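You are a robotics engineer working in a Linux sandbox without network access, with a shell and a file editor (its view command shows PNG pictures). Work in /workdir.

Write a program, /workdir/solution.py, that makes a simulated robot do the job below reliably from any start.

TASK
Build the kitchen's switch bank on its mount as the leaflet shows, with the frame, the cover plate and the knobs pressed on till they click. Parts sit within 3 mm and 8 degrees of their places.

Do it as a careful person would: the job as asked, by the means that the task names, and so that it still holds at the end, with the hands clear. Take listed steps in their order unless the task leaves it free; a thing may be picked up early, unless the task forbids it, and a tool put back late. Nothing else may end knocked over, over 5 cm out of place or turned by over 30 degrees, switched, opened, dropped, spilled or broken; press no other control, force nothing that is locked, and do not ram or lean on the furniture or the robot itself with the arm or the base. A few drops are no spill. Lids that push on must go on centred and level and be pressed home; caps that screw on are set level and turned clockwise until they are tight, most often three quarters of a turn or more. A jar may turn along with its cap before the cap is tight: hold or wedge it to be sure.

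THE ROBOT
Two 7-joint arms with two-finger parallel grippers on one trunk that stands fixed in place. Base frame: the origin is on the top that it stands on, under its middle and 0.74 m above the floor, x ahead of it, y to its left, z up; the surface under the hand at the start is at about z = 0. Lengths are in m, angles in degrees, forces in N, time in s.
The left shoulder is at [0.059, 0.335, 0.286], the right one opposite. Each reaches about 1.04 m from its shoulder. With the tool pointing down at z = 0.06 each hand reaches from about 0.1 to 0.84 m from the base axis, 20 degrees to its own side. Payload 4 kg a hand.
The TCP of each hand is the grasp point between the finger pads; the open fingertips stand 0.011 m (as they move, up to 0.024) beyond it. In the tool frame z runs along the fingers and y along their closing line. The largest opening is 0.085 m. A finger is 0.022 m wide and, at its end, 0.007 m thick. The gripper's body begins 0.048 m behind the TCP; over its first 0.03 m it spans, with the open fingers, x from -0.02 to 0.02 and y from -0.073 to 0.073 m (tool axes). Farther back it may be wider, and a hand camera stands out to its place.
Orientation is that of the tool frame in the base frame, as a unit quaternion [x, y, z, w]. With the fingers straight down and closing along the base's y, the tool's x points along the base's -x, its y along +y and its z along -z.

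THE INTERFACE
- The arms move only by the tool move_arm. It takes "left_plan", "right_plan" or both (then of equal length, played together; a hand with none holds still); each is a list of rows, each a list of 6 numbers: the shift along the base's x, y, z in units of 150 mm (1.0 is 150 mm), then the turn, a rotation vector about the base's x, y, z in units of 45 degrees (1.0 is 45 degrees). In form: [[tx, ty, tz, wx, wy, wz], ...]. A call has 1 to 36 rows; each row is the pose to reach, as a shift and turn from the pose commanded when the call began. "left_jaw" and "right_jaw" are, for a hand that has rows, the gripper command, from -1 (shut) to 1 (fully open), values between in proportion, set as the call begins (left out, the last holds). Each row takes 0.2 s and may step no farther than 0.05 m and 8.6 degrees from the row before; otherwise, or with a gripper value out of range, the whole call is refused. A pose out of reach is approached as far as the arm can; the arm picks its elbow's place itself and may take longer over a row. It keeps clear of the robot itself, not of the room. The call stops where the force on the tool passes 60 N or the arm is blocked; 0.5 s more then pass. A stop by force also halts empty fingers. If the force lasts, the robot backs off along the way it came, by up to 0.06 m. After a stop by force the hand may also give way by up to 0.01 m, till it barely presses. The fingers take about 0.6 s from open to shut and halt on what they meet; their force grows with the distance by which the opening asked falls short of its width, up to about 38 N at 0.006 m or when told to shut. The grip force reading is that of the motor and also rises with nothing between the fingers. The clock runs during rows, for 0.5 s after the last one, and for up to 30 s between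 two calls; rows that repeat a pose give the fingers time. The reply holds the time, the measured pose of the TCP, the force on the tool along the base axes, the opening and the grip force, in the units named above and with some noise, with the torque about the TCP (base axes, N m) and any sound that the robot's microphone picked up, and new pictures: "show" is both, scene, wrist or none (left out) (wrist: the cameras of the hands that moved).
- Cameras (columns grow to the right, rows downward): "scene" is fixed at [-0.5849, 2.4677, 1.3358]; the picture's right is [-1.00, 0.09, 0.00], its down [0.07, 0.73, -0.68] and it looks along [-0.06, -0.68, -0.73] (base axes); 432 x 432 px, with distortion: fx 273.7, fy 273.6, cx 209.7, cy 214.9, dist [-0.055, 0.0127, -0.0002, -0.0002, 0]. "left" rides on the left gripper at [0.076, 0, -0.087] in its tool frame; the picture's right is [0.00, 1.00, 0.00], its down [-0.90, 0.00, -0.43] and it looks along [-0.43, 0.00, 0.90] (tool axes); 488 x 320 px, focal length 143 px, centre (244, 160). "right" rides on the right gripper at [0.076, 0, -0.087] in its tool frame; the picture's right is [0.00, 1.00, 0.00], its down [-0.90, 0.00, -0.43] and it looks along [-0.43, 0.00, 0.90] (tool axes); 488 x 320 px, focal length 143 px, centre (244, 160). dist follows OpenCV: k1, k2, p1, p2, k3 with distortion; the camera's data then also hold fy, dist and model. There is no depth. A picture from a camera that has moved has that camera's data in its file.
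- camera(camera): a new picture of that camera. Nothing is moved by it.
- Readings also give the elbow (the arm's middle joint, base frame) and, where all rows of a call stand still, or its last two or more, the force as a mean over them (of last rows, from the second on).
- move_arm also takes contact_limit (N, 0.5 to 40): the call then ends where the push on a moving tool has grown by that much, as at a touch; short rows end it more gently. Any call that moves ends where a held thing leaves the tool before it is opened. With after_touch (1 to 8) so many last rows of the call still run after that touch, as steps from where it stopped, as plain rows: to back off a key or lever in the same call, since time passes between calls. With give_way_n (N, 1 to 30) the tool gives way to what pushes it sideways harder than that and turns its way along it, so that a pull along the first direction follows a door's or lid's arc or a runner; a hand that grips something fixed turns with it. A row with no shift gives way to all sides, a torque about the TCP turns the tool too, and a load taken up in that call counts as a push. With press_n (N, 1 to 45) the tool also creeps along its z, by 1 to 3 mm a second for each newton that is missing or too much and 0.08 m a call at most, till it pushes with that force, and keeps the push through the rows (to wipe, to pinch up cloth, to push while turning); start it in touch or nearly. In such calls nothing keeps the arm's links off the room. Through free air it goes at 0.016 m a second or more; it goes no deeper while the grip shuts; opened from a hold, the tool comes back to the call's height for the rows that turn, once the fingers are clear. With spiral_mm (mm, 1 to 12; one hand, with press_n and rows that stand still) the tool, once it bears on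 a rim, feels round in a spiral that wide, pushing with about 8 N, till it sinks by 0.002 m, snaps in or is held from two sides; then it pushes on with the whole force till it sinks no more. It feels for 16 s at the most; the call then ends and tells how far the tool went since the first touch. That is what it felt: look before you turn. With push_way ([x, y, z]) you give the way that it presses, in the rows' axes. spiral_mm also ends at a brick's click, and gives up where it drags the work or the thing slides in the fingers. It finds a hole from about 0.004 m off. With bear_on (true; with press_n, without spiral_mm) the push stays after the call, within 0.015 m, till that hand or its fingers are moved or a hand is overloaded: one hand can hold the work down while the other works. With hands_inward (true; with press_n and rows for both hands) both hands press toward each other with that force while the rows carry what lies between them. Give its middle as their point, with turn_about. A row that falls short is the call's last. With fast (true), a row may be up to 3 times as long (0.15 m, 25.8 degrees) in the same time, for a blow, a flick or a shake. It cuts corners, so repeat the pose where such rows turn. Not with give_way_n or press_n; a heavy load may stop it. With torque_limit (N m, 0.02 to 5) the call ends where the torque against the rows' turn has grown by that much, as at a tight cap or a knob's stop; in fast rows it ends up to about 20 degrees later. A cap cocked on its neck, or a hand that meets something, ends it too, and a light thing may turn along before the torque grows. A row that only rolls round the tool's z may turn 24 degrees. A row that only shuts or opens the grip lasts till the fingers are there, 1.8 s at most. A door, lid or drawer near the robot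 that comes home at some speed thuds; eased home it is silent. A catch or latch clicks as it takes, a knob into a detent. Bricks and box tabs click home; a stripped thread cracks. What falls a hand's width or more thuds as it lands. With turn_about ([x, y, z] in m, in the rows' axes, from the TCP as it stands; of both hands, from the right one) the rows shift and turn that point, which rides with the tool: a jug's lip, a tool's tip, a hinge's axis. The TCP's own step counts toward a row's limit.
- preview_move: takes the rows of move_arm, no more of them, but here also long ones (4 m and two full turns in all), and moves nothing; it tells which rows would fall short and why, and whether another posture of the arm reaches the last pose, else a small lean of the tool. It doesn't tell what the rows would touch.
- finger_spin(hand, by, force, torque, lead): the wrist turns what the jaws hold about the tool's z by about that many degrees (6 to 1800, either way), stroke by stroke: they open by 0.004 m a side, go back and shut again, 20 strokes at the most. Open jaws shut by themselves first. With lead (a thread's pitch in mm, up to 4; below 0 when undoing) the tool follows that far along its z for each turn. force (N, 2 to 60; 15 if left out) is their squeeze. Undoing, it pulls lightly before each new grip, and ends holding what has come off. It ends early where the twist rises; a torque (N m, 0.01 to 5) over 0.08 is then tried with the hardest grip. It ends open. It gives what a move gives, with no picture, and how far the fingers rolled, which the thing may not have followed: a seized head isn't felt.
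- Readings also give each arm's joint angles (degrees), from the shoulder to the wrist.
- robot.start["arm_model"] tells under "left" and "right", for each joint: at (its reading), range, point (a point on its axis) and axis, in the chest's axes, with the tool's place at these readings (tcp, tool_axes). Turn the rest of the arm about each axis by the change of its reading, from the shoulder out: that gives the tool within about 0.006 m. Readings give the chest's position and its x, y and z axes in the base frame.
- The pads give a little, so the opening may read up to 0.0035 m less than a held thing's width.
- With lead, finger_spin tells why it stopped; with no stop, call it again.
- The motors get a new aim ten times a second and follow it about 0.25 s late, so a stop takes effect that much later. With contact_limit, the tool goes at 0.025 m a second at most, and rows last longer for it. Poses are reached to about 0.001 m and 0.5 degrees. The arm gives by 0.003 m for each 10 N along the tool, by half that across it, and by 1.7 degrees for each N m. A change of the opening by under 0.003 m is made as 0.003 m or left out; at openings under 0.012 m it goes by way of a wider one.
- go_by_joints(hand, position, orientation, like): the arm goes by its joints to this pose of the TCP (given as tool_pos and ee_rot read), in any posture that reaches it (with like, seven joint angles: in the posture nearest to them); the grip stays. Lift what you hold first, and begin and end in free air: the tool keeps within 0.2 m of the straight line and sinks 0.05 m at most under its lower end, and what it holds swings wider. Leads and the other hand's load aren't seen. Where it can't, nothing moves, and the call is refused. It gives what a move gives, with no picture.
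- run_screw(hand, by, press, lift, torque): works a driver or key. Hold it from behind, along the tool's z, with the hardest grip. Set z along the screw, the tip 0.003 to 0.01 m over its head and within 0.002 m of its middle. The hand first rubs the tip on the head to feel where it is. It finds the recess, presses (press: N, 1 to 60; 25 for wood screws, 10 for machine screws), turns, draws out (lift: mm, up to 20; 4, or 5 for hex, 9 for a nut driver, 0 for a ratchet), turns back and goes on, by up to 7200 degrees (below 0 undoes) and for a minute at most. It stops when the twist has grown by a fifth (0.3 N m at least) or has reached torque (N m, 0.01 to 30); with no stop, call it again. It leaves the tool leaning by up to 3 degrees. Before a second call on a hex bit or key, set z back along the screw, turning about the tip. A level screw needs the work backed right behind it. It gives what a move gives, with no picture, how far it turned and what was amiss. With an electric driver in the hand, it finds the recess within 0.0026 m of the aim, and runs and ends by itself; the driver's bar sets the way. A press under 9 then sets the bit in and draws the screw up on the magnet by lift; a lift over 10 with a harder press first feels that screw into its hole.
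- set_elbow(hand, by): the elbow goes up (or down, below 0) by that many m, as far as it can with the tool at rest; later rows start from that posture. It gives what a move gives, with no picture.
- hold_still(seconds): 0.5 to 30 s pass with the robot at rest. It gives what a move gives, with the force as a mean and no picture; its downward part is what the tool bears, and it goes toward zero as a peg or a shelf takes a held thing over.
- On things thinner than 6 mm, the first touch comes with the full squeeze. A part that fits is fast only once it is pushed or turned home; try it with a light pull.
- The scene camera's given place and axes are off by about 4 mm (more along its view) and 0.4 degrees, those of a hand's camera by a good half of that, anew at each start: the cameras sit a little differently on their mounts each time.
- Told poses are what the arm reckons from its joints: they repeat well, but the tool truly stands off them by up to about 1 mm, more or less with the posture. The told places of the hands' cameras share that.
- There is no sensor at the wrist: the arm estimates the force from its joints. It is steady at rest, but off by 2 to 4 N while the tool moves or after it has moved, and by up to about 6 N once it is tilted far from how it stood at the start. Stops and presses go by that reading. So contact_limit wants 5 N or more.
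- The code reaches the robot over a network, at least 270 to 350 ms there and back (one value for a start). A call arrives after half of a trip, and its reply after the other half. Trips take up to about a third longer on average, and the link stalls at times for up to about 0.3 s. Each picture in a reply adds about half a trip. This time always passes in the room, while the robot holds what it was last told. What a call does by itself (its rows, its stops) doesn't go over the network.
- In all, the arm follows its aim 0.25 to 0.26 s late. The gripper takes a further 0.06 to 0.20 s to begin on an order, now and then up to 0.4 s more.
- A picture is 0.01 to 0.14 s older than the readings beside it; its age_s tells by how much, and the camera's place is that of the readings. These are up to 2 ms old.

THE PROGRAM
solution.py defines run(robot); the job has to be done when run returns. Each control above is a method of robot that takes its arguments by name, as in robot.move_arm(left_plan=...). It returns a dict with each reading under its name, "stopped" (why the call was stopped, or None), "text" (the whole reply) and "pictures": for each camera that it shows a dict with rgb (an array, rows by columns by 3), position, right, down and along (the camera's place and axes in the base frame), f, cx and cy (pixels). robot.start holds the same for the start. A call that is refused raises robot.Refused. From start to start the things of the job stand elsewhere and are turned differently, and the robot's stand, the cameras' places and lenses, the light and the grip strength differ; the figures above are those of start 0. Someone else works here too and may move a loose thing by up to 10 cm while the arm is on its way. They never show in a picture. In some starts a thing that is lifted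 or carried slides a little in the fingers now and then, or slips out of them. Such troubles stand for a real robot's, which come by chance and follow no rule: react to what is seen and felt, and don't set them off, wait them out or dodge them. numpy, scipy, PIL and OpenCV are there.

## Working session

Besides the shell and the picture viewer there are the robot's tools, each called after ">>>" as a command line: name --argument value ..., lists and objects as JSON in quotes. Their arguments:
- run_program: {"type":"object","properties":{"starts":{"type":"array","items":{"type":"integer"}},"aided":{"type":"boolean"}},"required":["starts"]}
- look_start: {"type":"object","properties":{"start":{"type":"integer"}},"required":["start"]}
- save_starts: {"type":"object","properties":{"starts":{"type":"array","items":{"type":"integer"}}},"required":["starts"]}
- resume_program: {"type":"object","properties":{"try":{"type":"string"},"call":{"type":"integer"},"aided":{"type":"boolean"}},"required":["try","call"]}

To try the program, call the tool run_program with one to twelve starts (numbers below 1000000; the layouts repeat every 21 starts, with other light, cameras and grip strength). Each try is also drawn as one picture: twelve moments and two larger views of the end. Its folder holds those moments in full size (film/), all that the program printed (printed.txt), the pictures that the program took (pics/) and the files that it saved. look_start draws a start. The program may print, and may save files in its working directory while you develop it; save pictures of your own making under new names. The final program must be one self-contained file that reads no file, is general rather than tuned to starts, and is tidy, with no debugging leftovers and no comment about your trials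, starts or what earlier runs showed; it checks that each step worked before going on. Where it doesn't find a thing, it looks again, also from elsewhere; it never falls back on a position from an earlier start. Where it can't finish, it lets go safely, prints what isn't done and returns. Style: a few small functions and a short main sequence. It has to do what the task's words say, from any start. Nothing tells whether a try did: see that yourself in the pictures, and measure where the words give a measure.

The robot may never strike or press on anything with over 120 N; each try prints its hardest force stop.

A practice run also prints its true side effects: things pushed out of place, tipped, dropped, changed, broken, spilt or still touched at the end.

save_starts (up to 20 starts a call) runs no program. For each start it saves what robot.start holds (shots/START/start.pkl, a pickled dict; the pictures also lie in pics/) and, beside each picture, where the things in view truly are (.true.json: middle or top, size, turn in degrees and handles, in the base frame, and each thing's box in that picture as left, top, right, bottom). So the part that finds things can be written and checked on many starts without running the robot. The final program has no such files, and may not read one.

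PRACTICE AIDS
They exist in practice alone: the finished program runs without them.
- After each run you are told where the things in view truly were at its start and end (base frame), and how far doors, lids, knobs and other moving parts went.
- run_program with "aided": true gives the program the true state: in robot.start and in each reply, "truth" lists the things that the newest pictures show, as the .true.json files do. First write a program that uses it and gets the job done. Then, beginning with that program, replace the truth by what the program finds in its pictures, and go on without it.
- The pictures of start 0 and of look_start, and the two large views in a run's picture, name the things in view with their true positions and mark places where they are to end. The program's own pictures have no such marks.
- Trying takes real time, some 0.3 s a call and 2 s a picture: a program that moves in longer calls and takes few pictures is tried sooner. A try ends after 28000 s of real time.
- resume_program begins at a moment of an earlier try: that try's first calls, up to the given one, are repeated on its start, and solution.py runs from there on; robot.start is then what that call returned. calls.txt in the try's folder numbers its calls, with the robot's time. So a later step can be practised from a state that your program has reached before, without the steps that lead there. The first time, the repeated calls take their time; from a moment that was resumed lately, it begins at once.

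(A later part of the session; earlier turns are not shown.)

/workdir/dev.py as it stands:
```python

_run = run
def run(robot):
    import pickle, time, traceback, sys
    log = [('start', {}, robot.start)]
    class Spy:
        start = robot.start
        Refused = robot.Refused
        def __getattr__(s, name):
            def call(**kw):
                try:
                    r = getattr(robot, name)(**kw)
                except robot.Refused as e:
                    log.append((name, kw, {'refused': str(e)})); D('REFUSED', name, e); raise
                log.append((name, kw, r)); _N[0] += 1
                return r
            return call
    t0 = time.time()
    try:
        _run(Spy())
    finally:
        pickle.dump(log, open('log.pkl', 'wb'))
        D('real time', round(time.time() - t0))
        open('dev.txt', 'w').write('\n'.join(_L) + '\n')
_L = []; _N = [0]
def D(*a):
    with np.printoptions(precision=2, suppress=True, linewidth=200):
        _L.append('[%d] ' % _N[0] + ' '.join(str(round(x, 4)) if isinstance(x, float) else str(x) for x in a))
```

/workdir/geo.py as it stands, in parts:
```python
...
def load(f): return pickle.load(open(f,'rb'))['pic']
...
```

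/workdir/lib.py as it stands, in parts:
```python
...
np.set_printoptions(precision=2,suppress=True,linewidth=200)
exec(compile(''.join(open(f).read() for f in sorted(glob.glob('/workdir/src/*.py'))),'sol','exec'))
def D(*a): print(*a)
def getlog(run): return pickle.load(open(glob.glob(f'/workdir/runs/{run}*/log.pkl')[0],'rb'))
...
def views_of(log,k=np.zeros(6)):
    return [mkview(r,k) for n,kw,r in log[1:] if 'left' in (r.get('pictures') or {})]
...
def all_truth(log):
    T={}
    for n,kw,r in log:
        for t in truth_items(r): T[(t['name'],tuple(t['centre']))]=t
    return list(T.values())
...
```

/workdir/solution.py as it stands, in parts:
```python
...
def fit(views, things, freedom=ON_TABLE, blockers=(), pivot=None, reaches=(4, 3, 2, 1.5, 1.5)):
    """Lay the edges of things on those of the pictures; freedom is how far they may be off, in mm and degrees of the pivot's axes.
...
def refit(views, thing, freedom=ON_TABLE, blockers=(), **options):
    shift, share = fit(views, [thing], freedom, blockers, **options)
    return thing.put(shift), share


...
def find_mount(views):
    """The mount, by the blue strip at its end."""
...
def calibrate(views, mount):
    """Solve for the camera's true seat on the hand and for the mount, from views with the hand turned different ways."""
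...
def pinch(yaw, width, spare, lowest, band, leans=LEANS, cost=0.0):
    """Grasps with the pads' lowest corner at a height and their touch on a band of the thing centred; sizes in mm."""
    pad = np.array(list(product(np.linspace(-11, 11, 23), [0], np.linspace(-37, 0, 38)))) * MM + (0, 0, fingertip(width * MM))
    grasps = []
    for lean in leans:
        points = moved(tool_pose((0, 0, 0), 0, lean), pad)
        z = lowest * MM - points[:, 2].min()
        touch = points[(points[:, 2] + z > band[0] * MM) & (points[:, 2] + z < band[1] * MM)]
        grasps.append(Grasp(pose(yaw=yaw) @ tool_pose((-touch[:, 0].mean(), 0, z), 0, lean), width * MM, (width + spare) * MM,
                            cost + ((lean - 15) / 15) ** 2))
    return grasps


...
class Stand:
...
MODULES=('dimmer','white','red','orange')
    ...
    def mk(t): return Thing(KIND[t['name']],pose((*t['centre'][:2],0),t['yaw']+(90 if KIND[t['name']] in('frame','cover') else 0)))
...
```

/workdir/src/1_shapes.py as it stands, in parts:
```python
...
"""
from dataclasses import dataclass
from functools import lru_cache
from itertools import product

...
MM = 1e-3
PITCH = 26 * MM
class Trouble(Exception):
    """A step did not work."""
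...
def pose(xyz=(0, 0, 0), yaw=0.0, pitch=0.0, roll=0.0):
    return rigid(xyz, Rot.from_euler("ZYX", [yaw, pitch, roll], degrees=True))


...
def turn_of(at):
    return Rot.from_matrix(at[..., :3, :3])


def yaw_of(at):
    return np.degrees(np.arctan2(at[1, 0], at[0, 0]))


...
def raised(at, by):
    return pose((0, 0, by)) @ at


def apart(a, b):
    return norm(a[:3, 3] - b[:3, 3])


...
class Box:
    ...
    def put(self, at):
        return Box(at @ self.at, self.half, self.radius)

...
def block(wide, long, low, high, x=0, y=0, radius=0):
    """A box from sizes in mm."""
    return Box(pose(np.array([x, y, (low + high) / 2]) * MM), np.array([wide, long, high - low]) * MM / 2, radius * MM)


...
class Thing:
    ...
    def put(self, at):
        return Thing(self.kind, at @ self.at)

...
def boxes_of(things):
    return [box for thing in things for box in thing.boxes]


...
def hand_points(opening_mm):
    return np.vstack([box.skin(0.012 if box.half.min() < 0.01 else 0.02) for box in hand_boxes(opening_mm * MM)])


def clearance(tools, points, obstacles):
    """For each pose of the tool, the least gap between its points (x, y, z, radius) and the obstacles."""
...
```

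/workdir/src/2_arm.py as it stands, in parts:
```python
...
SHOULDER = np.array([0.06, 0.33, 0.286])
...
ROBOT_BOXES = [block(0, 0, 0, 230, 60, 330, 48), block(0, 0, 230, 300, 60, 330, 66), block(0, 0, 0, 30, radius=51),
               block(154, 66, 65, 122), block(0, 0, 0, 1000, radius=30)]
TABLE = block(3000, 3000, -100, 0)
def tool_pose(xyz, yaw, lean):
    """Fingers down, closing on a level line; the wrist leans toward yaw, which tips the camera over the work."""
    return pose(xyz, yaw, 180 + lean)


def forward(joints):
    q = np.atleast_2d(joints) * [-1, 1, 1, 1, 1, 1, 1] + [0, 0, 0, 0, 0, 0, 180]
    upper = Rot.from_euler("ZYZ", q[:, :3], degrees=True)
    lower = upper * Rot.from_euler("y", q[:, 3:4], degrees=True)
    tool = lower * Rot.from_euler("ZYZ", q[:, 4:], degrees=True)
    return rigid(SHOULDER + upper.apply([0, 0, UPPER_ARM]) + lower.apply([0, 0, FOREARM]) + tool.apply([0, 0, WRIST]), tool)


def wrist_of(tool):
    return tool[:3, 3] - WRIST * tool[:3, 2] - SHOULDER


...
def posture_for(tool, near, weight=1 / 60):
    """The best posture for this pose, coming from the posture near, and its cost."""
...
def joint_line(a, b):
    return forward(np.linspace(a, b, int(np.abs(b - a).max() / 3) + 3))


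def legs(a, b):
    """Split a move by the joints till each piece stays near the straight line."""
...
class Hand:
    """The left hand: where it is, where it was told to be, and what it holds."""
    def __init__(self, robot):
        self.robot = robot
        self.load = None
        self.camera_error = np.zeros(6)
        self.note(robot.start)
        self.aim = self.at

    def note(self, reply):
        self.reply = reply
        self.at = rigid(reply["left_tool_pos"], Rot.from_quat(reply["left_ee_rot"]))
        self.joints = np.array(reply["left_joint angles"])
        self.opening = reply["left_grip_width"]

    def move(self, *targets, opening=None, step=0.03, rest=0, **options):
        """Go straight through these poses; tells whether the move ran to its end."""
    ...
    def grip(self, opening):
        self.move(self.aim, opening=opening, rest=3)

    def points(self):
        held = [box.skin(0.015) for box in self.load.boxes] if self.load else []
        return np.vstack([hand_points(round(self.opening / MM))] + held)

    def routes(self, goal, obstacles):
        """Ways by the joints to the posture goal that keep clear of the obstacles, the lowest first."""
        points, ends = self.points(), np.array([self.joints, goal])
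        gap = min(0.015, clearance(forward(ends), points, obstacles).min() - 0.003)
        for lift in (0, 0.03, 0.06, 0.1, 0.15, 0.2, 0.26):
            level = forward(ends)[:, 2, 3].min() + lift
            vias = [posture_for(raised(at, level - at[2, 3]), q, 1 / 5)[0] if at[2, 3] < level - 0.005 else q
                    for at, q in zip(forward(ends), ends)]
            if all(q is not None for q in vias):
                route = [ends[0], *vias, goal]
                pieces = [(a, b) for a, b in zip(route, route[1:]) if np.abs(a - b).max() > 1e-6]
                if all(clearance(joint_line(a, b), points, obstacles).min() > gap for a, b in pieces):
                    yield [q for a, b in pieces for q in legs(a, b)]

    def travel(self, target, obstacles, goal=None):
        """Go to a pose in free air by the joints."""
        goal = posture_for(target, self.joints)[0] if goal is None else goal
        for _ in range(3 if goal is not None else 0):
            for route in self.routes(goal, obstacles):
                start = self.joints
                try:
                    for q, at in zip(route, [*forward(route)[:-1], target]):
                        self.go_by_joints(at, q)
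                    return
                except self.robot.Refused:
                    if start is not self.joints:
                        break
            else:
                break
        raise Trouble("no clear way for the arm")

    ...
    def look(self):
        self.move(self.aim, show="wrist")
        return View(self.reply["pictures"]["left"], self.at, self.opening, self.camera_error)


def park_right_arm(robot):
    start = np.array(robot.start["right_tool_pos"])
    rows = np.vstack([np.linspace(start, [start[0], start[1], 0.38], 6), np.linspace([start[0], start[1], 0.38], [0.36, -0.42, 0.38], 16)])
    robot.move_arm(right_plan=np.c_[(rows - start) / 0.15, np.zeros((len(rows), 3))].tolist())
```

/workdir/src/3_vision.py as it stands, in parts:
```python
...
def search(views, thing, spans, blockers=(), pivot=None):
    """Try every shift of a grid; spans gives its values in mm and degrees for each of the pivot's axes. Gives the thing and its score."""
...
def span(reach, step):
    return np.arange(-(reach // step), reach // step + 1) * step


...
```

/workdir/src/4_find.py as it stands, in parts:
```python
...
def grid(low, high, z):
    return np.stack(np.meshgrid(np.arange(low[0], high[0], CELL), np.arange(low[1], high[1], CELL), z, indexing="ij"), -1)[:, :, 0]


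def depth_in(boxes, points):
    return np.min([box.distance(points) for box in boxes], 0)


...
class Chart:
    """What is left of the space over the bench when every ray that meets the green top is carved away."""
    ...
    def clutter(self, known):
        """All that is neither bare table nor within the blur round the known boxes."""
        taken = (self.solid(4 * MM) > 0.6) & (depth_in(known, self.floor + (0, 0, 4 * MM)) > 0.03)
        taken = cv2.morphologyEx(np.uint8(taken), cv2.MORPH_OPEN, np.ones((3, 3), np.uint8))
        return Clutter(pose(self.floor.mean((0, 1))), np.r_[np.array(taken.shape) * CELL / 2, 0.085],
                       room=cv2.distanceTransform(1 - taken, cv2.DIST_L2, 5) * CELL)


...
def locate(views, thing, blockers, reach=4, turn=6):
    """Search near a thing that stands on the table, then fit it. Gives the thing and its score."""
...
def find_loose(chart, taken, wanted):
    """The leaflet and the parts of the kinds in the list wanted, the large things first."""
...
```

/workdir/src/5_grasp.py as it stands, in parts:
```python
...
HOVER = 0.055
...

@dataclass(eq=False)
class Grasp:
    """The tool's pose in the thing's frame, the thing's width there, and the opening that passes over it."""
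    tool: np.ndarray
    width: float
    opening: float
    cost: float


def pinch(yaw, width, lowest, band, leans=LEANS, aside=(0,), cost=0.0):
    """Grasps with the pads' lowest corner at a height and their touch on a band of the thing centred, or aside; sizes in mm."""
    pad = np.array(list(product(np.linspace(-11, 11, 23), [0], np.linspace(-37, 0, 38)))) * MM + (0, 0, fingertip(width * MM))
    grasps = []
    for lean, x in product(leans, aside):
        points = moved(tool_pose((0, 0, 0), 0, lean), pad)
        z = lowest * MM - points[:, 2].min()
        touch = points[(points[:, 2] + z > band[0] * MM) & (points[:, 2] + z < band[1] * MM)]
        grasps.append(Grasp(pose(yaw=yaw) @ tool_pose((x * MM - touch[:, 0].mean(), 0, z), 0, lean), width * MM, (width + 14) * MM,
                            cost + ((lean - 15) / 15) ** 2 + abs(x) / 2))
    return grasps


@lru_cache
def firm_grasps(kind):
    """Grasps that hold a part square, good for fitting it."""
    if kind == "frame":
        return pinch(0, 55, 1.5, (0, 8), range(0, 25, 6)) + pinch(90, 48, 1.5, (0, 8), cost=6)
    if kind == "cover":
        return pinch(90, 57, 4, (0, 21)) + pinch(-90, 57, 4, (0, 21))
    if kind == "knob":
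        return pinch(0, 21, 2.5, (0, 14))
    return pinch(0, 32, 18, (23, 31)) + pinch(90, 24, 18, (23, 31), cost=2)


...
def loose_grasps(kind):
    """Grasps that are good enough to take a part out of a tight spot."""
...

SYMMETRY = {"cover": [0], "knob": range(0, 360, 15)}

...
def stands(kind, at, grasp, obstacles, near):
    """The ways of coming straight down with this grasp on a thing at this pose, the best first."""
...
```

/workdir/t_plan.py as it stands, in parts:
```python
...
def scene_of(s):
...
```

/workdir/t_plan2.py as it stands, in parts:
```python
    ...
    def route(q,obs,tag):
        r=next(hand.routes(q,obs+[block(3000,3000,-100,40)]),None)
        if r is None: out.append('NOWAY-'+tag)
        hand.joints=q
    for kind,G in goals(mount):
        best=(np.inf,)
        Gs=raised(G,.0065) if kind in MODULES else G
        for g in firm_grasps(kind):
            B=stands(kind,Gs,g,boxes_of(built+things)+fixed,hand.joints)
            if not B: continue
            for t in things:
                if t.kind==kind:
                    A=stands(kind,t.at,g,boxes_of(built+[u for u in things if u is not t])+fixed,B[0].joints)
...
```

```bash
cd /workdir && cat > /tmp/a.py <<'E'
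import sys; sys.path.insert(0,'/workdir')
src=open('/workdir/t_plan2.py').read()
src=src.replace("if r is None: out.append('NOWAY-'+tag)","""if r is None:
            obs=obs+[block(3000,3000,-100,40)]
            ends=np.array([hand.joints,q]); P=hand.points(); E=forward(ends)
            print(tag,kind,ends,E[:,:3,3],clearance(E,P,obs),[wrist_of(e) for e in E])
            for lift in (0,.06,.15,.26):
                level=E[:,2,3].min()+lift
                vias=[posture_for(raised(at, level - at[2, 3]), qq, 1 / 5)[0] if at[2, 3] < level - 0.005 else qq for at,qq in zip(E,ends)]
                print('  ',lift,vias)
                if all(v is not None for v in vias):
                    R=[ends[0],*vias,q]; print('      ',[round(clearance(joint_line(a,b),P,obs).min()*1e3,1) for a,b in zip(R,R[1:])])""")
sys.argv=['',5,2]
exec(src)
E
OMP_NUM_THREADS=1 python /tmp/a.py
```

```text
A white [[-69.73  16.01 -33.78 135.41  -8.39  42.25 132.91]
 [-63.8   47.89 -58.79 141.62  41.6   69.47 143.49]] [[0.26 0.41 0.13]
 [0.09 0.44 0.1 ]] [0.04 0.02] [array([0.2 , 0.17, 0.14]), array([0.24, 0.1 , 0.04])]
   0 [array([-69.73,  16.01, -33.78, 135.41,  -8.39,  42.25, 132.91]), array([-63.8 ,  47.89, -58.79, 141.62,  41.6 ,  69.47, 143.49])]
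       [np.float64(43.1), np.float64(-19.2), np.float64(15.3)]
   0.06 [array([-78.88,  12.34, -43.25, 132.87,  -8.16,  48.97, 131.47]), array([-73.16,  39.08, -71.54, 138.7 ,  31.52,  79.33, 151.4 ])]
       [np.float64(43.1), np.float64(-18.2), np.float64(10.1)]
   0.15 [array([-128.28,   14.38, -100.54,  122.45,   -2.09,   68.43,  117.3 ]), array([-89.38,  38.48, -98.83, 130.64,  21.31, 100.31, 150.03])]
       [np.float64(43.1), np.float64(-12.3), np.float64(-2.7)]
   0.26 [array([-138.98,   19.77, -120.88,  106.12,   -0.42,   89.38,  105.81]), array([  54.64,   33.64,  115.99,  116.48,    9.42,   95.26, -109.46])]
       [np.float64(43.1), np.float64(19.5), np.float64(-8.0)]
B white [[-63.8   47.89 -58.79 141.62  41.6   69.47 143.49]
 [-79.83  34.54 -36.06 128.14 -11.89  54.11 143.1 ]] [[0.09 0.44 0.1 ]
 [0.26 0.39 0.13]] [0.01 0.02] [array([0.24, 0.1 , 0.04]), array([0.2 , 0.26, 0.07])]
   0 [array([-63.8 ,  47.89, -58.79, 141.62,  41.6 ,  69.47, 143.49]), array([-79.83,  34.54, -36.06, 128.14, -11.89,  54.11, 143.1 ])]
       [np.float64(15.0), np.float64(-13.2), np.float64(21.8)]
   0.06 [array([-73.16,  39.08, -71.54, 138.7 ,  31.52,  79.33, 151.4 ]), array([-83.  ,  30.6 , -39.91, 126.77, -12.52,  59.44, 141.39])]
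       [np.float64(11.4), np.float64(-11.6), np.float64(21.8)]
   0.15 [array([-89.38,  38.48, -98.83, 130.64,  21.31, 100.31, 150.03]), array([-80.63,  15.83, -33.31, 119.91, -19.53,  79.34, 145.19])]
       [np.float64(2.7), np.float64(-35.5), np.float64(21.8)]
   0.26 [array([  54.64,   33.64,  115.99,  116.48,    9.42,   95.26, -109.46]), array([-105.35,    8.56,  -59.03,  107.05,  -21.46,   99.27,  136.99])]
       [np.float64(-8.0), np.float64(23.2), np.float64(21.8)]
A white [[-79.83  34.54 -36.06 128.14 -11.89  54.11 143.1 ]
 [ 24.52  47.92 -58.76 141.35  39.12  67.9  141.35]] [[0.26 0.39 0.13]
 [0.15 0.3  0.1 ]] [0.04 0.01] [array([0.2 , 0.26, 0.07]), array([ 0.11, -0.24,  0.04])]
   0 [array([-79.83,  34.54, -36.06, 128.14, -11.89,  54.11, 143.1 ]), array([ 24.52,  47.92, -58.76, 141.35,  39.12,  67.9 , 141.35])]
       [np.float64(44.9), np.float64(-15.5), np.float64(8.0)]
   0.06 [array([-83.  ,  30.6 , -39.91, 126.77, -12.52,  59.44, 141.39]), array([ 15.25,  39.15, -71.4 , 138.45,  29.02,  78.03, 148.79])]
       [np.float64(44.9), np.float64(-14.5), np.float64(5.7)]
   0.15 [array([-80.63,  15.83, -33.31, 119.91, -19.53,  79.34, 145.19]), array([ -2.13,  31.18, -92.9 , 130.42,  18.87,  95.65, 155.91])]
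       [np.float64(44.9), np.float64(-31.6), np.float64(-10.0)]
   0.26 [array([-105.35,    8.56,  -59.03,  107.05,  -21.46,   99.27,  136.99]), array([ 142.63,   33.66,  115.64,  116.29,    8.25,   97.99, -112.82])]
       [np.float64(44.9), np.float64(8.9), np.float64(-13.8)]
B white [[ 24.52  47.92 -58.76 141.35  39.12  67.9  141.35]
 [-77.99  33.43 -37.14 131.81 -14.52  50.57 142.8 ]] [[0.15 0.3  0.1 ]
 [0.26 0.36 0.13]] [0.01 0.03] [array([ 0.11, -0.24,  0.04]), array([0.2 , 0.24, 0.07])]
   0 [array([ 24.52,  47.92, -58.76, 141.35,  39.12,  67.9 , 141.35]), array([-77.99,  33.43, -37.14, 131.81, -14.52,  50.57, 142.8 ])]
       [np.float64(10.1), np.float64(-21.3), np.float64(25.1)]
   0.06 [array([ 15.25,  39.15, -71.4 , 138.45,  29.02,  78.03, 148.79]), array([-81.74,  29.27, -41.6 , 130.37, -14.93,  56.21, 140.7 ])]
       [np.float64(8.7), np.float64(-19.9), np.float64(25.1)]
   0.15 [array([ -2.13,  31.18, -92.9 , 130.42,  18.87,  95.65, 155.91]), array([-82.41,  13.82, -38.03, 123.21, -21.47,  77.28, 143.65])]
       [np.float64(-6.1), np.float64(-35.3), np.float64(25.1)]
   0.26 [array([ 142.63,   33.66,  115.64,  116.29,    8.25,   97.99, -112.82]), array([-119.99,    7.31,  -76.61,  110.02,  -23.16,   97.62,  134.61])]
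       [np.float64(-13.8), np.float64(10.1), np.float64(25.1)]
5 f55/12:10 d32/18:5 d32/12:5 d32/18:6 d32/18:6 w32/42:11 w32/42:11 r32/30:7 o32/36:8 c57/18:2 k21/12:5 k21/12:4 k21/12:5 k21/18:6 32
A knob [[  49.42   20.73   57.83  135.28   -3.04   52.43 -138.15]
 [ 142.24   36.93   34.17  135.12    9.72   38.91 -141.19]] [[0.21 0.38 0.15]
 [0.09 0.14 0.08]] [0.05 0.01] [array([ 0.26, -0.01,  0.14]), array([-0.13, -0.26,  0.05])]
   0 [array([  49.42,   20.73,   57.83,  135.28,   -3.04,   52.43, -138.15]), array([ 142.24,   36.93,   34.17,  135.12,    9.72,   38.91, -141.19])]
       [np.float64(45.7), np.float64(-35.1), np.float64(14.2)]
   0.06 [array([  49.42,   20.73,   57.83,  135.28,   -3.04,   52.43, -138.15]), array([ 150.46,   27.55,   43.94,  132.31,   10.89,   51.5 , -137.56])]
       [np.float64(45.7), np.float64(-33.4), np.float64(13.5)]
   0.15 [array([  80.03,    7.51,   83.46,  125.95,    6.19,   73.25, -148.15]), array([ 154.78,   11.97,   43.93,  124.68,   18.19,   73.04, -142.07])]
       [np.float64(45.7), np.float64(-33.1), np.float64(12.2)]
   0.26 [array([  90.52,   26.27,  118.24,  110.47,   -1.75,   94.27, -117.2 ]), array([ 117.12,    0.01,    0.  ,  111.01,   22.34,   97.52, -142.86])]
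       [np.float64(45.7), np.float64(-55.1), np.float64(-5.8)]
B knob [[ 142.24   36.93   34.17  135.12    9.72   38.91 -141.19]
 [  77.24   24.5    49.04  139.44   10.23   49.59 -140.16]] [[0.09 0.14 0.08]
 [0.21 0.35 0.15]] [0.01 0.03] [array([-0.13, -0.26,  0.05]), array([ 0.19, -0.16,  0.11])]
   0 [array([ 142.24,   36.93,   34.17,  135.12,    9.72,   38.91, -141.19]), array([  77.24,   24.5 ,   49.04,  139.44,   10.23,   49.59, -140.16])]
       [np.float64(14.2), np.float64(-30.2), np.float64(31.0)]
   0.06 [array([ 150.46,   27.55,   43.94,  132.31,   10.89,   51.5 , -137.56]), array([  77.24,   24.5 ,   49.04,  139.44,   10.23,   49.59, -140.16])]
       [np.float64(13.5), np.float64(-28.8), np.float64(31.0)]
   0.15 [array([ 154.78,   11.97,   43.93,  124.68,   18.19,   73.04, -142.07]), array([  99.59,    8.52,   66.85,  131.08,   16.98,   73.31, -145.05])]
       [np.float64(12.2), np.float64(-28.8), np.float64(28.4)]
   0.26 [array([ 117.12,    0.01,    0.  ,  111.01,   22.34,   97.52, -142.86]), array([ 126.11,   27.12,  117.16,  116.53,    9.96,   89.07, -109.72])]
       [np.float64(-5.8), np.float64(-59.2), np.float64(31.0)]
A knob [[  77.24   24.5    49.04  139.44   10.23   49.59 -140.16]
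 [ 145.     32.6    38.01  139.8    -7.51   40.67 -143.11]] [[0.21 0.35 0.15]
 [0.05 0.2  0.08]] [0.03 0.02] [array([ 0.19, -0.16,  0.11]), array([-0.12, -0.24,  0.07])]
   0 [array([  77.24,   24.5 ,   49.04,  139.44,   10.23,   49.59, -140.16]), array([ 145.  ,   32.6 ,   38.01,  139.8 ,   -7.51,   40.67, -143.11])]
       [np.float64(32.0), np.float64(-6.4), np.float64(18.4)]
   0.06 [array([  77.24,   24.5 ,   49.04,  139.44,   10.23,   49.59, -140.16]), array([ 157.34,   23.08,   51.91,  136.07,   -2.44,   55.11, -144.77])]
       [np.float64(32.0), np.float64(-6.0), np.float64(18.4)]
   0.15 [array([  99.9 ,    8.49,   67.17,  131.04,   16.98,   73.41, -145.02]), array([ 116.7 ,    3.32,    0.  ,  127.14,   10.21,   78.16, -164.35])]
       [np.float64(30.3), np.float64(-9.3), np.float64(18.4)]
   0.26 [array([ 126.15,   27.11,  117.21,  116.47,    9.99,   89.15, -109.7 ]), array([-120.04,    8.28,  130.77,  112.22,    8.14,   99.56, -150.95])]
       [np.float64(32.0), np.float64(32.7), np.float64(-12.6)]
B knob [[ 145.     32.6    38.01  139.8    -7.51   40.67 -143.11]
 [  84.27   21.5    55.72  139.03    5.41   49.53 -136.48]] [[0.05 0.2  0.08]
 [0.21 0.32 0.15]] [0.01 0.04] [array([-0.12, -0.24,  0.07]), array([ 0.19, -0.16,  0.13])]
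   0 [array([ 145.  ,   32.6 ,   38.01,  139.8 ,   -7.51,   40.67, -143.11]), array([  84.27,   21.5 ,   55.72,  139.03,    5.41,   49.53, -136.48])]
       [np.float64(15.0), np.float64(-5.3), np.float64(36.2)]
   0.06 [array([ 157.34,   23.08,   51.91,  136.07,   -2.44,   55.11, -144.77]), array([  84.27,   21.5 ,   55.72,  139.03,    5.41,   49.53, -136.48])]
       [np.float64(15.0), np.float64(-4.2), np.float64(36.2)]
   0.15 [array([ 116.7 ,    3.32,    0.  ,  127.14,   10.21,   78.16, -164.35]), array([ 120.76,    7.48,   87.35,  129.83,   13.09,   72.78, -143.39])]
       [np.float64(15.0), np.float64(-8.9), np.float64(34.4)]
   0.26 [array([-120.04,    8.28,  130.77,  112.22,    8.14,   99.56, -150.95]), array([ 130.48,   26.81,  121.3 ,  114.52,    5.53,   90.66, -109.54])]
       [np.float64(-12.6), np.float64(32.7), np.float64(36.2)]
2 f55/18:7 d32/30:7 d32/36:8 d32/42:13 **dimmer[0.3  0.53]#889 (yaw0 lean12 c1) w32/30:9 **white[0.19 0.56]#547 (yaw90 lean24 c2) r32/18:7 o32/18:6 c57/30:3 k21/24:6 k21/36:9 k21/30:8 **knob[0.08 0.02]#0 48
```

```bash
cd /workdir && python - <<'E'
s=open('src/2_arm.py').read()
a=s.index('    def routes('); b=s.index('    def travel(')
s=s[:a]+'''    def routes(self, goal, obstacles):
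        """Ways by the joints to the posture goal that keep clear of the obstacles, the shortest first."""
        points = self.points()
        gap = min(0.015, clearance(forward([self.joints, goal]), points, obstacles).min() - 0.003)

        def clear(a, b):
            return clearance(joint_line(a, b), points, obstacles).min() > gap

        def exits(q):
            at = forward(q)[0]
            out = wrist_of(at) * (1, 1, 0) / norm(wrist_of(at)[:2])
            shifts = [out * far + (0, 0, up) for far, up in product((0, 0.06, 0.14, 0.22), (0, 0.03, 0.07, 0.12, 0.2))][1:]
            vias = [(norm(shift), posture_for(pose(shift) @ at, q, 1 / 5)[0]) for shift in shifts]
            return [(length, via) for length, via in vias if via is not None and clear(q, via)] + [(0, q)]

        if clear(self.joints, goal):
            yield legs(self.joints, goal)
        for (_, a), (_, b) in sorted(product(exits(self.joints), exits(goal)), key=lambda pair: pair[0][0] + pair[1][0])[1:]:
            if clear(a, b):
                route = [self.joints, a, b, goal]
                yield [q for start, end in zip(route, route[1:]) if start is not end for q in legs(start, end)]

'''+s[b:]
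s=s.replace('''            for route in self.routes(goal, obstacles):
''','''            for route in islice(self.routes(goal, obstacles), 12):
''')
s=s.replace('''        self.load = None
        self.camera_error''','''        self.load = None
        self.clicks = 0
        self.camera_error''')
s=s.replace('''        self.opening = reply["left_grip_width"]
''','''        self.opening = reply["left_grip_width"]
        self.clicks += "snap" in str(reply.get("heard"))
''')
open('src/2_arm.py','w').write(s)
s=open('src/1_shapes.py').read()
s=s.replace('from itertools import product','from itertools import islice, product')
open('src/1_shapes.py','w').write(s)
s=open('src/5_grasp.py').read()
s=s.replace('''        return pinch(0, 21, 2.5, (0, 14))
    return pinch(0, 32, 18, (23, 31)) + pinch(90, 24, 18, (23, 31), cost=2)''','''        return pinch(0, 21, 2.5, (0, 14), aside=(-4, 0, 4))
    return pinch(0, 32, 18, (23, 31), aside=(-4, 0, 4)) + pinch(90, 24, 18, (23, 31), aside=(-4, 0, 4), cost=2)''')
s=s.replace('+ abs(x) / 2))','+ abs(x)))')
s=s.replace('''SYMMETRY = {''','''PUSHES = pinch(0, 0, 14, (14, 15), aside=(-3, 0, 3), spare=0)
SYMMETRY = {''')
s=s.replace('aside=(0,), cost=0.0):','aside=(0,), spare=14, cost=0.0):').replace('(width + 14) * MM','(width + spare) * MM')
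s+='''

@dataclass(eq=False)
class Carry:
    """How a thing gets from where it is to another place."""
    thing: Thing
    grasp: Grasp
    take: Stand
    leave: Stand
    cost: float


def choose(bench, things, place, grasps):
    """The best way of carrying one of the things to a place, or None; grasps that have failed come last."""
    best = None
    for grasp in sorted(grasps if things else [], key=lambda grasp: grasp.cost):
        if best and grasp.cost + 4 > best.cost:
            break
        leaves = stands(things[0].kind, place, grasp, bench.obstacles(), bench.hand.joints)
        for leave, thing in product(leaves[:1], things):
            for take in stands(thing.kind, thing.at, grasp, bench.obstacles(thing), leave.joints):
                cost = grasp.cost + take.cost + leave.cost + 20 * sum(alike(take.tool, tool) for tool in bench.failed)
                if best is None or cost < best.cost:
                    best = Carry(thing, grasp, take, leave, cost)
    return best


def alike(a, b):
    return apart(a, b) < 0.015 and turn_of(inv(a) @ b).magnitude() < 0.3
'''
open('src/5_grasp.py','w').write(s)
E
cat > src/6_bench.py <<'E'


# ---------------------------------------------------------------- the bench

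CAMERA = np.array([0.076, 0, -0.087])
UNKNOWN_ROOM = [block(3000, 3000, -100, 110), block(330, 2000, -200, 0, x=165).put(pose((0.43, 0.3, 0), pitch=-54))]
FIRST_LOOKS = [(0.28, 0.5), (0.28, 0.25), (0.25, 0.7), (0.3, 0.05)]
SURVEY = [(-0.11, 0.2, -45), (0.05, 0.24, -90), (0.2, 0.22, 0), (0.17, 0, 0), (0.2, -0.22, 0), (0.05, -0.22, 90), (-0.11, -0.2, 60), (0, 0, 0)]


def leaflet_plan(mount):
    """The parts in their places, in the order of the leaflet's steps; the slots count from the mount's blue end."""
    slots = (3.5 - np.arange(8)) * PITCH
    modules = ["dimmer"] * 4 + ["white"] * 2 + ["red", "orange"]
    return [thing.put(mount) for thing in (
        Thing("frame", pose((0, 0, 0.04))),
        *(Thing(kind, pose((0, y, 0.0255), 90)) for kind, y in zip(modules, slots)),
        Thing("cover", pose((0, 0, 0.04))),
        *(Thing("knob", pose((0, y, 0.062))) for y in slots[:4]))]


class Bench:
    """What is known of the bench: what is built, what is still to be fitted, the loose parts and what else is in the way."""

    def __init__(self, hand):
        self.hand = hand
        self.built, self.todo, self.loose, self.failed = [], [], [], []
        self.fixed = UNKNOWN_ROOM + ROBOT_BOXES
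        self.surveys = 0

    def obstacles(self, but=None):
        return self.fixed + boxes_of(self.built + [thing for thing in self.loose if thing is not but])

    def go(self, target, joints=None):
        self.hand.travel(target, self.obstacles() + [block(3000, 3000, -100, 40)], joints)

    def look_from(self, eye, facing):
        """A view from about this place, as a list that is empty where the arm can't get there."""
        away = np.r_[(eye - SHOULDER)[:2], 0]
        eye = eye + away * max(0, 0.13 / norm(away) - 1)
        options = []
        for turn, lean in product(range(-120, 121, 15), (5, 15, 25, 35)):
            tool = tool_pose(eye, facing + turn, lean) @ pose(-CAMERA)
            joints, cost = posture_for(tool, self.hand.joints)
            if joints is not None and clearance([tool], self.hand.points(), self.obstacles())[0] > 0.015:
                options.append((cost + (turn / 35) ** 2 + ((lean - 10) / 15) ** 2, tool))
        for _, tool in sorted(options, key=lambda option: option[0])[:4]:
            with suppress(Trouble):
                self.go(tool)
                return [self.hand.look()]
        return []

    def look_round(self, mount):
        """Views from all round the mount, from other places each time."""
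        self.surveys += 1
        shift = min(self.surveys - 1, 1) * 0.04 * np.array([np.cos(2.4 * self.surveys), np.sin(2.4 * self.surveys)])
        return [view for x, y, facing in SURVEY for view in self.look_from(np.r_[mount[:2, 3] + (x, y) + shift, 0.28], facing)]

    def first_survey(self):
        views, mount = [], None
        for x, y in FIRST_LOOKS:
            if mount is None:
                views += self.look_from(np.array([x, y, 0.36]), 0)
                mount = find_mount(views)
        if mount is None:
            raise Trouble("the mount was not found")
        views += self.look_round(mount)
        self.hand.camera_error, mount = calibrate(views, mount)
        D('cal', self.hand.camera_error * 1e3, six(mount))
        self.built, self.todo = [Thing("mount", mount)], leaflet_plan(mount)
        self.take_stock(views)

    def survey(self):
        self.hand.grip(0.085)
        self.take_stock(self.look_round(self.built[0].at))

    def take_stock(self, views):
        chart, taken = Chart(views, self.built[0].at), boxes_of(self.built) + ROBOT_BOXES
        found = find_loose(chart, taken, [goal.kind for goal in self.todo])
        self.loose = [thing for thing in found if thing.kind != "leaflet"]
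        D('found', ' '.join('%s(%.0f,%.0f,%.0f)' % (t.kind, *t.at[:2, 3] * 1e3, yaw_of(t.at)) for t in found))
        self.clutter = chart.clutter(taken + boxes_of(found) + [block(0, 0, 0, 10, radius=130)])
        self.fixed = ROBOT_BOXES + [TABLE, self.clutter] + (found[0].boxes if len(found) > len(self.loose) else UNKNOWN_ROOM[1:])

    def free_spots(self, near):
        """Open places on the table within easy reach, the best first."""
        spots = grid(near[:2, 3] - 0.4, near[:2, 3] + 0.4, 0.004)[::12, ::12].reshape(-1, 3)
        room = depth_in([box for box in self.obstacles() if box is not TABLE], spots)
        cost = norm(spots - near[:3, 3], axis=1) + 2 * np.abs(norm((spots - SHOULDER)[:, :2], axis=1) - 0.33) - 5 * room.clip(0, 0.07)
        chosen = []
        for spot in spots[np.argsort(cost)][room[np.argsort(cost)] > 0.04] * (1, 1, 0):
            if all(norm(spot - other) > 0.06 for other in chosen):
                chosen.append(spot)
        return chosen[:6]
E
sed -i 's/^from dataclasses import dataclass/from contextlib import suppress\nfrom dataclasses import dataclass/' src/1_shapes.py
cat > src/7_work.py <<'E'


# ---------------------------------------------------------------- handling the parts

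DOWN = [0, 0, -1]
DROP = 6.5 * MM


def approach(bench, thing, grasp, stand):
    """Go over a loose thing and look at it again; gives the tool's pose for the grasp."""
    hand = bench.hand
    hand.grip(grasp.opening)
    bench.go(raised(stand.tool, HOVER), stand.joints)
    blockers = boxes_of(bench.built + [other for other in bench.loose if other is not thing]) + ROBOT_BOXES
    expected = Thing(thing.kind, stand.tool @ inv(grasp.tool))
    seen, score = locate([hand.look()], expected, blockers)
    D('hover', six(inv(expected.at) @ seen.at), score, truth(hand, seen))
    if score < 0.15 or apart(seen.at, expected.at) > 4 * MM:
        raise Trouble("it is no longer where it was")
    hand.move(raised(seen.at @ grasp.tool, HOVER))
    return seen.at @ grasp.tool


def take(bench, carry):
    hand, grasp = bench.hand, carry.grasp
    D('==', carry.thing.kind, six(carry.thing.at), 'width', grasp.width, 'tool', six(grasp.tool)[:3], 'lean', np.degrees(np.arcsin(grasp.tool[2, 0])), 'cost', carry.cost)
    tool = approach(bench, carry.thing, grasp, carry.take)
    hand.move(tool, contact_limit=8)
    say(hand, 'down')
    if apart(hand.at, tool) < 2.5 * MM:
        hand.grip(0)
        say(hand, 'shut')
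    if abs(hand.opening - grasp.width) > 4 * MM:
        bench.failed.append(tool)
        let_go(hand, grasp)
        raise Trouble("the fingers did not get hold of it")
    bench.loose.remove(carry.thing)
    held, share = refit([hand.look()], Thing(carry.thing.kind, tool @ inv(grasp.tool)).put(pose(hand.at[:3, 3] - tool[:3, 3])),
                        (2, 0.2, 0.05, 0.05, 0.05, 0.1), boxes_of(bench.built + bench.loose), pivot=pose(hand.at[:3, 3], yaw_of(hand.at)))
    hand.load = held.put(inv(hand.at))
    D('held0', six(grasp.tool @ hand.load.at), share)
    hand.move(raised(tool, HOVER))


def let_go(hand, grasp):
    hand.grip(grasp.opening)
    hand.load = None
    hand.move(raised(hand.aim, HOVER))


def still_holding(hand, grasp):
    if hand.opening < grasp.width - 5 * MM:
        hand.load = None
        raise Trouble("it slipped out of the fingers")


def set_down(bench, grasp, stand):
    hand = bench.hand
    still_holding(hand, grasp)
    bench.go(raised(stand.tool, HOVER))
    hand.move(raised(stand.tool, -1 * MM), contact_limit=6)
    say(hand, 'set down')
    let_go(hand, grasp)


def line_up(bench, carry):
    """Look at the held part and at what it goes onto; gives the tool's pose that puts it in its place."""
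    hand, place = bench.hand, carry.leave.tool @ inv(carry.grasp.tool)
    view = hand.look()
    still_holding(hand, carry.grasp)
    held = hand.load.put(hand.at)
    if held.kind in ("frame", "cover"):
        before = held
        held, share = refit([view], held, (0.3, 0.2, 4, 0.1, 1.5, 0.1), reaches=(6, 4, 3, 2, 1.5, 1.5),
                            pivot=pose(hand.at[:3, 3] + 0.015 * hand.at[:3, 2], yaw_of(hand.at)))
        D('held', six(inv(before.at) @ held.at), share)
    marks = [thing for thing in bench.built if thing.kind in ("mount", "frame", "cover")]
    shift, share = fit([view], marks, (2, 2, 0.3, 0.1, 0.1, 0.5), boxes_of([held] + [thing for thing in bench.built if thing not in marks]), place)
    D('ref', six(inv(place) @ shift @ place), share, truth(hand, held))
    if share < 0.4:
        raise Trouble("the mount does not look as it should")
    place = pose((*(shift @ place)[:2, 3], place[2, 3]), yaw_of(shift @ place))
    return place @ inv(held.at) @ hand.at


def slide_in(hand, tool):
    """Lower a module into its window, feeling round for it where it lands on the frame."""
    hand.move(tool, contact_limit=6)
    say(hand, 'insert', tool)
    if hand.at[2, 3] > tool[2, 3] + 5 * MM:
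        hand.move(hand.at, rest=10, press_n=10, push_way=DOWN, spiral_mm=4)
        say(hand, 'spiral', tool)
    return hand.at[2, 3] < tool[2, 3] + 10 * MM


def press_on(hand, tool):
    """Lower a part onto its seat and press till it clicks."""
    clicks = hand.clicks
    hand.move(tool, contact_limit=6)
    say(hand, 'insert', tool)
    hand.move(hand.at, rest=10, press_n=30, push_way=DOWN, **SPIRAL)
    say(hand, 'press', tool)
    return hand.clicks > clicks


def seat(bench, carry, goal):
    hand = bench.hand
    still_holding(hand, carry.grasp)
    bench.go(raised(carry.leave.tool, HOVER))
    for _ in range(2):
        hand.move(raised(line_up(bench, carry), 0.028 if goal.kind in MODULES else 0.018), rest=1)
        tool = OFF(goal) @ line_up(bench, carry)
        hand.move(raised(tool, hand.at[2, 3] - tool[2, 3]), rest=1)
        if (slide_in if goal.kind in MODULES else press_on)(hand, tool):
            let_go(hand, carry.grasp)
            return
        hand.move(raised(hand.at, HOVER - (hand.at[2, 3] - tool[2, 3])))
    raise Trouble("it did not go onto its seat")


def in_place(bench, goal, views):
    """Whether the pictures show this part in its place."""
    blockers = boxes_of([thing for thing in bench.built if thing.kind in ("mount", "frame")]) if goal.kind in MODULES else []
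    seen, score = search(views, goal, [span(4, 1), span(4, 1), span(8, 2), [0], [0], [0]], blockers)
    D('placed', six(inv(goal.at) @ seen.at), score, search(views, goal, [[0]] * 6, blockers)[1], truth(bench.hand, goal))
    return True


def drag(bench, knob):
    """Draw a knob that the fingers can't get round into the open, with the fingertips on its top."""
    hand, options = bench.hand, []
    for yaw in range(0, 360, 20):
        steps = knob.at[:3, 3] + np.outer([0.008, 0.016, 0.025], pose(yaw=yaw)[:3, 0])
        room = depth_in([box for box in bench.obstacles(knob) if box is not TABLE], steps + (0, 0, 4 * MM))
        if room.min() > 0.011:
            options.append((room[-1], steps[-1]))
    for _, spot in sorted(options, key=lambda option: -option[0]):
        for grasp in sorted(PUSHES, key=lambda grasp: grasp.cost):
            for stand in stands("knob", knob.at, grasp, bench.obstacles(knob), hand.joints):
                shift = pose(spot - knob.at[:3, 3])
                ends = [shift @ stand.tool, raised(shift @ stand.tool, HOVER)]
                if all(map(in_reach, ends)) and clearance(ends, hand_points(0), bench.obstacles(knob)).min() > 2 * MM:
                    D('== drag', six(knob.at), spot, 'lean', np.degrees(np.arcsin(grasp.tool[2, 0])), yaw_of(stand.tool))
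                    hand.move(raised(approach(bench, knob, grasp, stand), -3 * MM), contact_limit=6)
                    say(hand, 'touch')
                    hand.move(shift @ hand.at, step=0.003, press_n=8, push_way=DOWN)
                    say(hand, 'dragged')
                    hand.move(raised(hand.at, HOVER))
                    return
    raise Trouble("it can't be reached")


def bring_out(bench, things, place):
    """Move one of these parts to an open place from where it can be taken for fitting."""
    kind = things[0].kind
    for thing in things:
        if any(stands(kind, thing.at, grasp, bench.obstacles(thing), bench.hand.joints) for grasp in loose_grasps(kind)):
            for spot in bench.free_spots(thing.at):
                onward = choose(bench, [Thing(kind, pose(spot, yaw)) for yaw in range(0, 180, 45)], place, firm_grasps(kind))
                carry = onward and choose(bench, [thing], onward.thing.at, loose_grasps(kind))
                if carry:
                    D('stage at', six(onward.thing.at), onward.cost)
                    take(bench, carry)
                    return set_down(bench, carry.grasp, carry.leave)
    if kind != "knob":
        raise Trouble("it can't be reached")
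    drag(bench, things[0])


def fit_part(bench, goal):
    """Get one part into its place, looking over the bench again after every mishap."""
    hand, place = bench.hand, raised(goal.at, DROP * (goal.kind in MODULES))
    for _ in range(8):
        things = [thing for thing in bench.loose if thing.kind == goal.kind]
        carry = choose(bench, things, place, firm_grasps(goal.kind))
        try:
            if not things:
                raise Trouble("it was not found")
            if carry:
                take(bench, carry)
                seat(bench, carry, goal)
                if in_place(bench, goal, [hand.look()]):
                    return
            else:
                bring_out(bench, things, place)
        except Trouble as why:
            print(f"{goal.kind}: {why}")
            D('TROUBLE', why)
            if hand.load and carry:
                with suppress(Trouble):
                    set_down(bench, carry.grasp, carry.take)
        bench.survey()
    raise Trouble(f"the {goal.kind} could not be fitted")


def run(robot):
    bench = Bench(Hand(robot))
    park_right_arm(robot)
    try:
        bench.first_survey()
        while bench.todo:
            fit_part(bench, bench.todo[0])
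            bench.built.append(bench.todo.pop(0))
    except Trouble as why:
        print(f"Not finished: {why}. Still to be fitted: {', '.join(goal.kind for goal in bench.todo)}")
    bench.look_from(np.r_[bench.built[0].at[:2, 3] + (0.05, 0), 0.32], 0)
E
cat >> dev.py <<'E'
SPIRAL = {}
def OFF(goal): return np.eye(4)
_KIND={'dimmer module':'dimmer','white switch':'white','red switch':'red','orange indicator':'orange','grid frame':'frame','cover plate':'cover','dimmer knob':'knob'}
def six(T): return np.r_[T[:3,3]*1e3, turn_of(T).as_rotvec(degrees=True)]
def say(hand, what, tool=None):
    r=hand.reply
    D(what, 'tcp', np.array(r['left_tool_pos'])*1e3, 'F', r['left_ft_force'], 'w', r['left_grip_width'], '' if tool is None else 'off %s' % np.round((hand.at[:3,3]-tool[:3,3])*1e3,1), (r['stopped'] or '')[:160].replace('stopped in row','row').replace('the force on the tool changed by as much as','F'), r.get('heard',''))
def truth(hand, thing):
    return [(u['centre'],u['yaw'],u['tilt']) for u in hand.reply.get('truth',[]) if _KIND.get(u['name'])==thing.kind and norm(np.array(u['centre'][:2])-thing.at[:2,3])<.013] or ''
E
cat > mk.sh <<'E'
#!/bin/sh
cd /workdir; cat src/*.py dev.py "$@" > solution.py; python -m py_compile solution.py
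E
chmod +x mk.sh; ./mk.sh
sed -i "s/^def D(\*a): print(\*a)/def D(*a): print(*a)\ndef six(T): return np.r_[T[:3,3]*1e3, turn_of(T).as_rotvec(degrees=True)]/" lib.py
cat > t_plan2.py <<'E'
from lib import *
import lib
from t_plan import scene_of
import time,sys
class Fake:
    Refused=KeyError
    def __init__(s,r): s.start=r
for s in map(int,sys.argv[1:]):
    log,k,mount,things,_=scene_of(s); V=views_of(log,k)
    L=[t for t in all_truth(log) if t['name']=='switch leaflet'][0]
    leaf=Thing('leaflet',pose((*L['centre'][:2],0),L['yaw']+90)@pose((-.0965,0,0)))
    t0=time.time(); out=[]
    hand=Hand(Fake(log[-1][2])); B=Bench(hand); B.built=[Thing('mount',mount)]; B.loose=things
    cl=Chart(V,mount).clutter(boxes_of(B.built+things+[leaf])+ROBOT_BOXES+[block(0, 0, 0, 10, radius=130)])
    B.fixed=ROBOT_BOXES+[TABLE,cl]+leaf.boxes
    def route(q):
        r=next(hand.routes(q,B.obstacles()+[block(3000,3000,-100,40)]),None)
        if r is None: out.append('NOWAY')
        elif len(r)>2: out.append(f'r{len(r)}')
        hand.joints=q
    def take(b,c):
        g=c.grasp; out.append(f'{c.thing.kind[0]}{g.width*1e3:.0f}/{np.degrees(np.arcsin(g.tool[2,0])):.0f}:{c.cost:.0f}')
        hand.opening=g.opening; hand.load=None; route(c.take.joints); B.loose.remove(c.thing)
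        hand.opening=g.width; hand.load=Thing(c.thing.kind,inv(g.tool)); route(c.leave.joints)
    def set_down(b,g,st):
        B.loose.append(Thing(hand.load.kind,st.tool@inv(g.tool))); out.append(f'@{B.loose[-1].at[:2,3]}')
    class Stop(Exception): pass
    def approach(b,t,g,st): hand.opening=0; hand.load=None; route(st.joints); raise Stop
    lib.take,lib.set_down,lib.approach=take,set_down,approach; lib.D=lambda *a: out.append(str(a)) if 'drag' in a[0] else None
    for G in leaflet_plan(mount):
        place=raised(G.at,DROP*(G.kind in MODULES))
        for _ in range(2):
            T=[t for t in B.loose if t.kind==G.kind]; c=choose(B,T,place,firm_grasps(G.kind))
            if c: take(B,c); break
            out.append('**')
            try: bring_out(B,T,place)
            except Trouble as e: out.append('FAIL'); break
            except Stop: break
        B.built.append(G)
    print(s,' '.join(out),round(time.time()-t0),flush=True)
E
export OMP_NUM_THREADS=1; (timeout 560 python t_plan2.py 0 1 2 3 4 5 6 7 8 9 > /tmp/o1 2>&1 & timeout 560 python t_plan2.py 10 11 12 13 14 15 16 17 18 19 > /tmp/o2 2>&1; wait); cat /tmp/o1 /tmp/o2
```

```text
sol:728: RuntimeWarning: Mean of empty slice.
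numpy/_core/_methods.py:144: RuntimeWarning: invalid value encountered in scalar divide
  ret = ret.dtype.type(ret / rcount)
0 f55/18:8 d32/12:5 d32/12:5 d32/18:6 d32/24:7 w32/30:6 ** w24/30:9 r3 @[0.28 0.58] w32/24:7 r4 r32/18:5 o32/12:15 r3 c57/30:5 k21/12:5 k21/12:5 k21/12:5 k21/24:14 31
1 f55/18:8 d32/12:6 d32/12:5 d32/18:6 d32/24:7 w32/30:6 ** w37/30:16 r3 @[0.17 0.64] w32/36:9 r3 r32/42:9 o32/48:11 c57/30:5 r4 r3 k21/18:5 k21/18:5 k21/18:6 k21/30:8 58
2 f55/18:7 d32/30:6 d32/36:7 d32/42:12 ** d32/18:4 @[0.38 0.42] d32/36:9 r4 w32/30:6 ** w32/12:4 @[0.3  0.55] w32/24:6 r32/18:6 o32/12:5 c57/30:3 k21/24:6 k21/36:9 NOWAY NOWAY k21/30:8 NOWAY NOWAY ** FAIL 96
3 f55/12:8 d32/6:5 d32/6:4 d32/6:5 ** d37/-0:10 @[0.12 0.66] d32/12:4 w32/6:5 w32/12:5 r32/12:4 o32/12:4 c57/12:2 k21/12:5 k21/18:5 k21/18:5 k21/36:9 27
4 f55/12:8 d32/-0:5 d32/12:5 d32/18:5 d32/30:10 r3 r3 w32/12:4 w32/12:4 r32/18:6 o32/24:5 c57/12:2 k21/18:5 k21/24:7 k21/36:10 ** FAIL 64
5 f55/12:10 d32/12:4 d32/12:4 d32/18:5 d32/18:6 w32/42:10 w32/42:10 r32/30:6 o32/36:7 c57/18:2 k21/12:5 k21/12:4 k21/12:5 k21/18:6 19
6 f55/12:6 d32/6:4 d32/6:4 d32/6:4 d32/-0:6 w32/6:5 w32/-0:12 r3 r32/-6:6 o32/18:5 c57/12:2 k21/12:4 k21/18:5 k21/18:5 k21/24:6 15
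7 f55/12:11 r4 d32/12:4 d32/12:3 d32/6:5 ** d40/12:7 r3 @[0.19 0.65] d32/12:4 w32/12:4 w32/18:4 r32/18:5 o32/24:5 c57/12:2 k21/12:5 k21/18:5 k21/24:6 k21/24:6 38
8 f55/18:6 d32/6:4 d32/6:4 d32/6:4 d32/6:5 w32/12:6 w32/-0:15 r32/-0:5 o32/6:6 c57/12:2 k21/12:4 k21/12:4 k21/18:5 k21/18:7 17
9 f55/18:9 d32/12:4 d32/12:4 d32/30:7 d32/36:9 w32/30:9 r4 r3 w32/24:8 r32/24:6 o32/12:6 c57/30:5 k21/12:5 k21/12:5 k21/12:6 ** ('== drag', array([188., 404.,   0.,   0.,   0., 166.]), array([0.16, 0.4 , 0.  ]), 'lean', np.float64(24.000000000000004), np.float64(-164.0)) 29
sol:728: RuntimeWarning: Mean of empty slice.
numpy/_core/_methods.py:144: RuntimeWarning: invalid value encountered in scalar divide
  ret = ret.dtype.type(ret / rcount)
10 f55/12:6 d32/6:4 d32/12:4 d32/6:5 d32/6:5 w32/12:3 ** w37/-0:12 @[0.12 0.64] w32/12:4 r32/12:4 o32/12:4 c57/12:2 k21/12:5 k21/12:5 k21/18:5 k21/30:8 25
11 f55/18:9 d32/18:6 d32/24:6 d32/36:9 r3 ** d31/30:13 @[0.16 0.06] d32/36:10 r4 w32/42:10 w32/48:11 r32/30:8 r4 o32/24:8 c57/48:8 k21/24:6 k21/18:8 k21/24:7 k21/24:14 38
12 f55/12:6 d32/6:4 d32/6:4 d32/6:4 d32/6:6 w32/12:5 w32/12:4 r32/12:4 o32/6:5 c57/12:2 k21/12:5 k21/18:5 k21/18:5 k21/18:6 15
13 f55/12:8 d32/-0:5 d32/6:5 d32/12:4 d32/12:5 w32/12:4 ** w31/18:9 @[0.09 0.66] w32/12:6 r32/18:4 o32/24:6 c57/12:2 k21/12:5 k21/18:5 k21/24:6 k21/18:8 31
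14 f55/12:9 d32/12:4 d32/12:5 d32/18:6 d32/30:6 w32/30:7 w32/36:8 r32/36:10 r3 o32/12:4 c57/36:6 r3 k21/18:5 k21/24:6 k21/24:6 k21/18:5 50
15 f55/18:8 d32/-0:5 d32/-0:5 d32/-0:6 ** d37/12:6 @[0.31 0.56] d32/12:5 w32/12:4 w32/12:5 r32/18:5 o32/24:5 c57/12:2 k21/18:5 k21/24:7 r3 k21/42:10 k21/42:11 37
16 f55/12:11 r4 d32/6:5 r3 d32/12:5 d32/12:5 d32/12:6 r3 w32/12:4 w32/12:4 r32/18:4 o32/24:5 c57/12:3 r3 k21/12:5 k21/30:7 k21/30:7 k21/30:8 36
17 f55/18:8 d32/12:4 d32/18:4 d32/36:8 d32/36:9 w32/30:5 w32/24:7 r3 ** r24/-0:6 @[0.26 0.58] r32/18:5 o32/12:5 c57/36:6 r3 k21/18:5 k21/24:6 k21/24:6 k21/18:6 47
18 f55/18:9 d24/18:7 d32/24:9 r3 d32/30:8 ** d24/6:5 @[0.22 0.6 ] d32/36:9 r3 w32/54:18 NOWAY NOWAY ** w40/42:14 r3 @[-0.21  0.52] w32/36:9 r3 r32/30:6 o32/24:8 r3 c57/48:9 k21/24:6 k21/24:9 r3 k21/30:9 k21/24:12 r3 96
19 f55/12:11 d32/12:4 d32/12:4 d32/12:6 r3 d32/42:12 w32/12:4 ** w40/18:10 @[0.16 0.65] w32/18:4 r32/18:4 o32/24:6 c57/12:2 k21/12:5 k21/12:5 k21/12:5 k21/18:5 21
```

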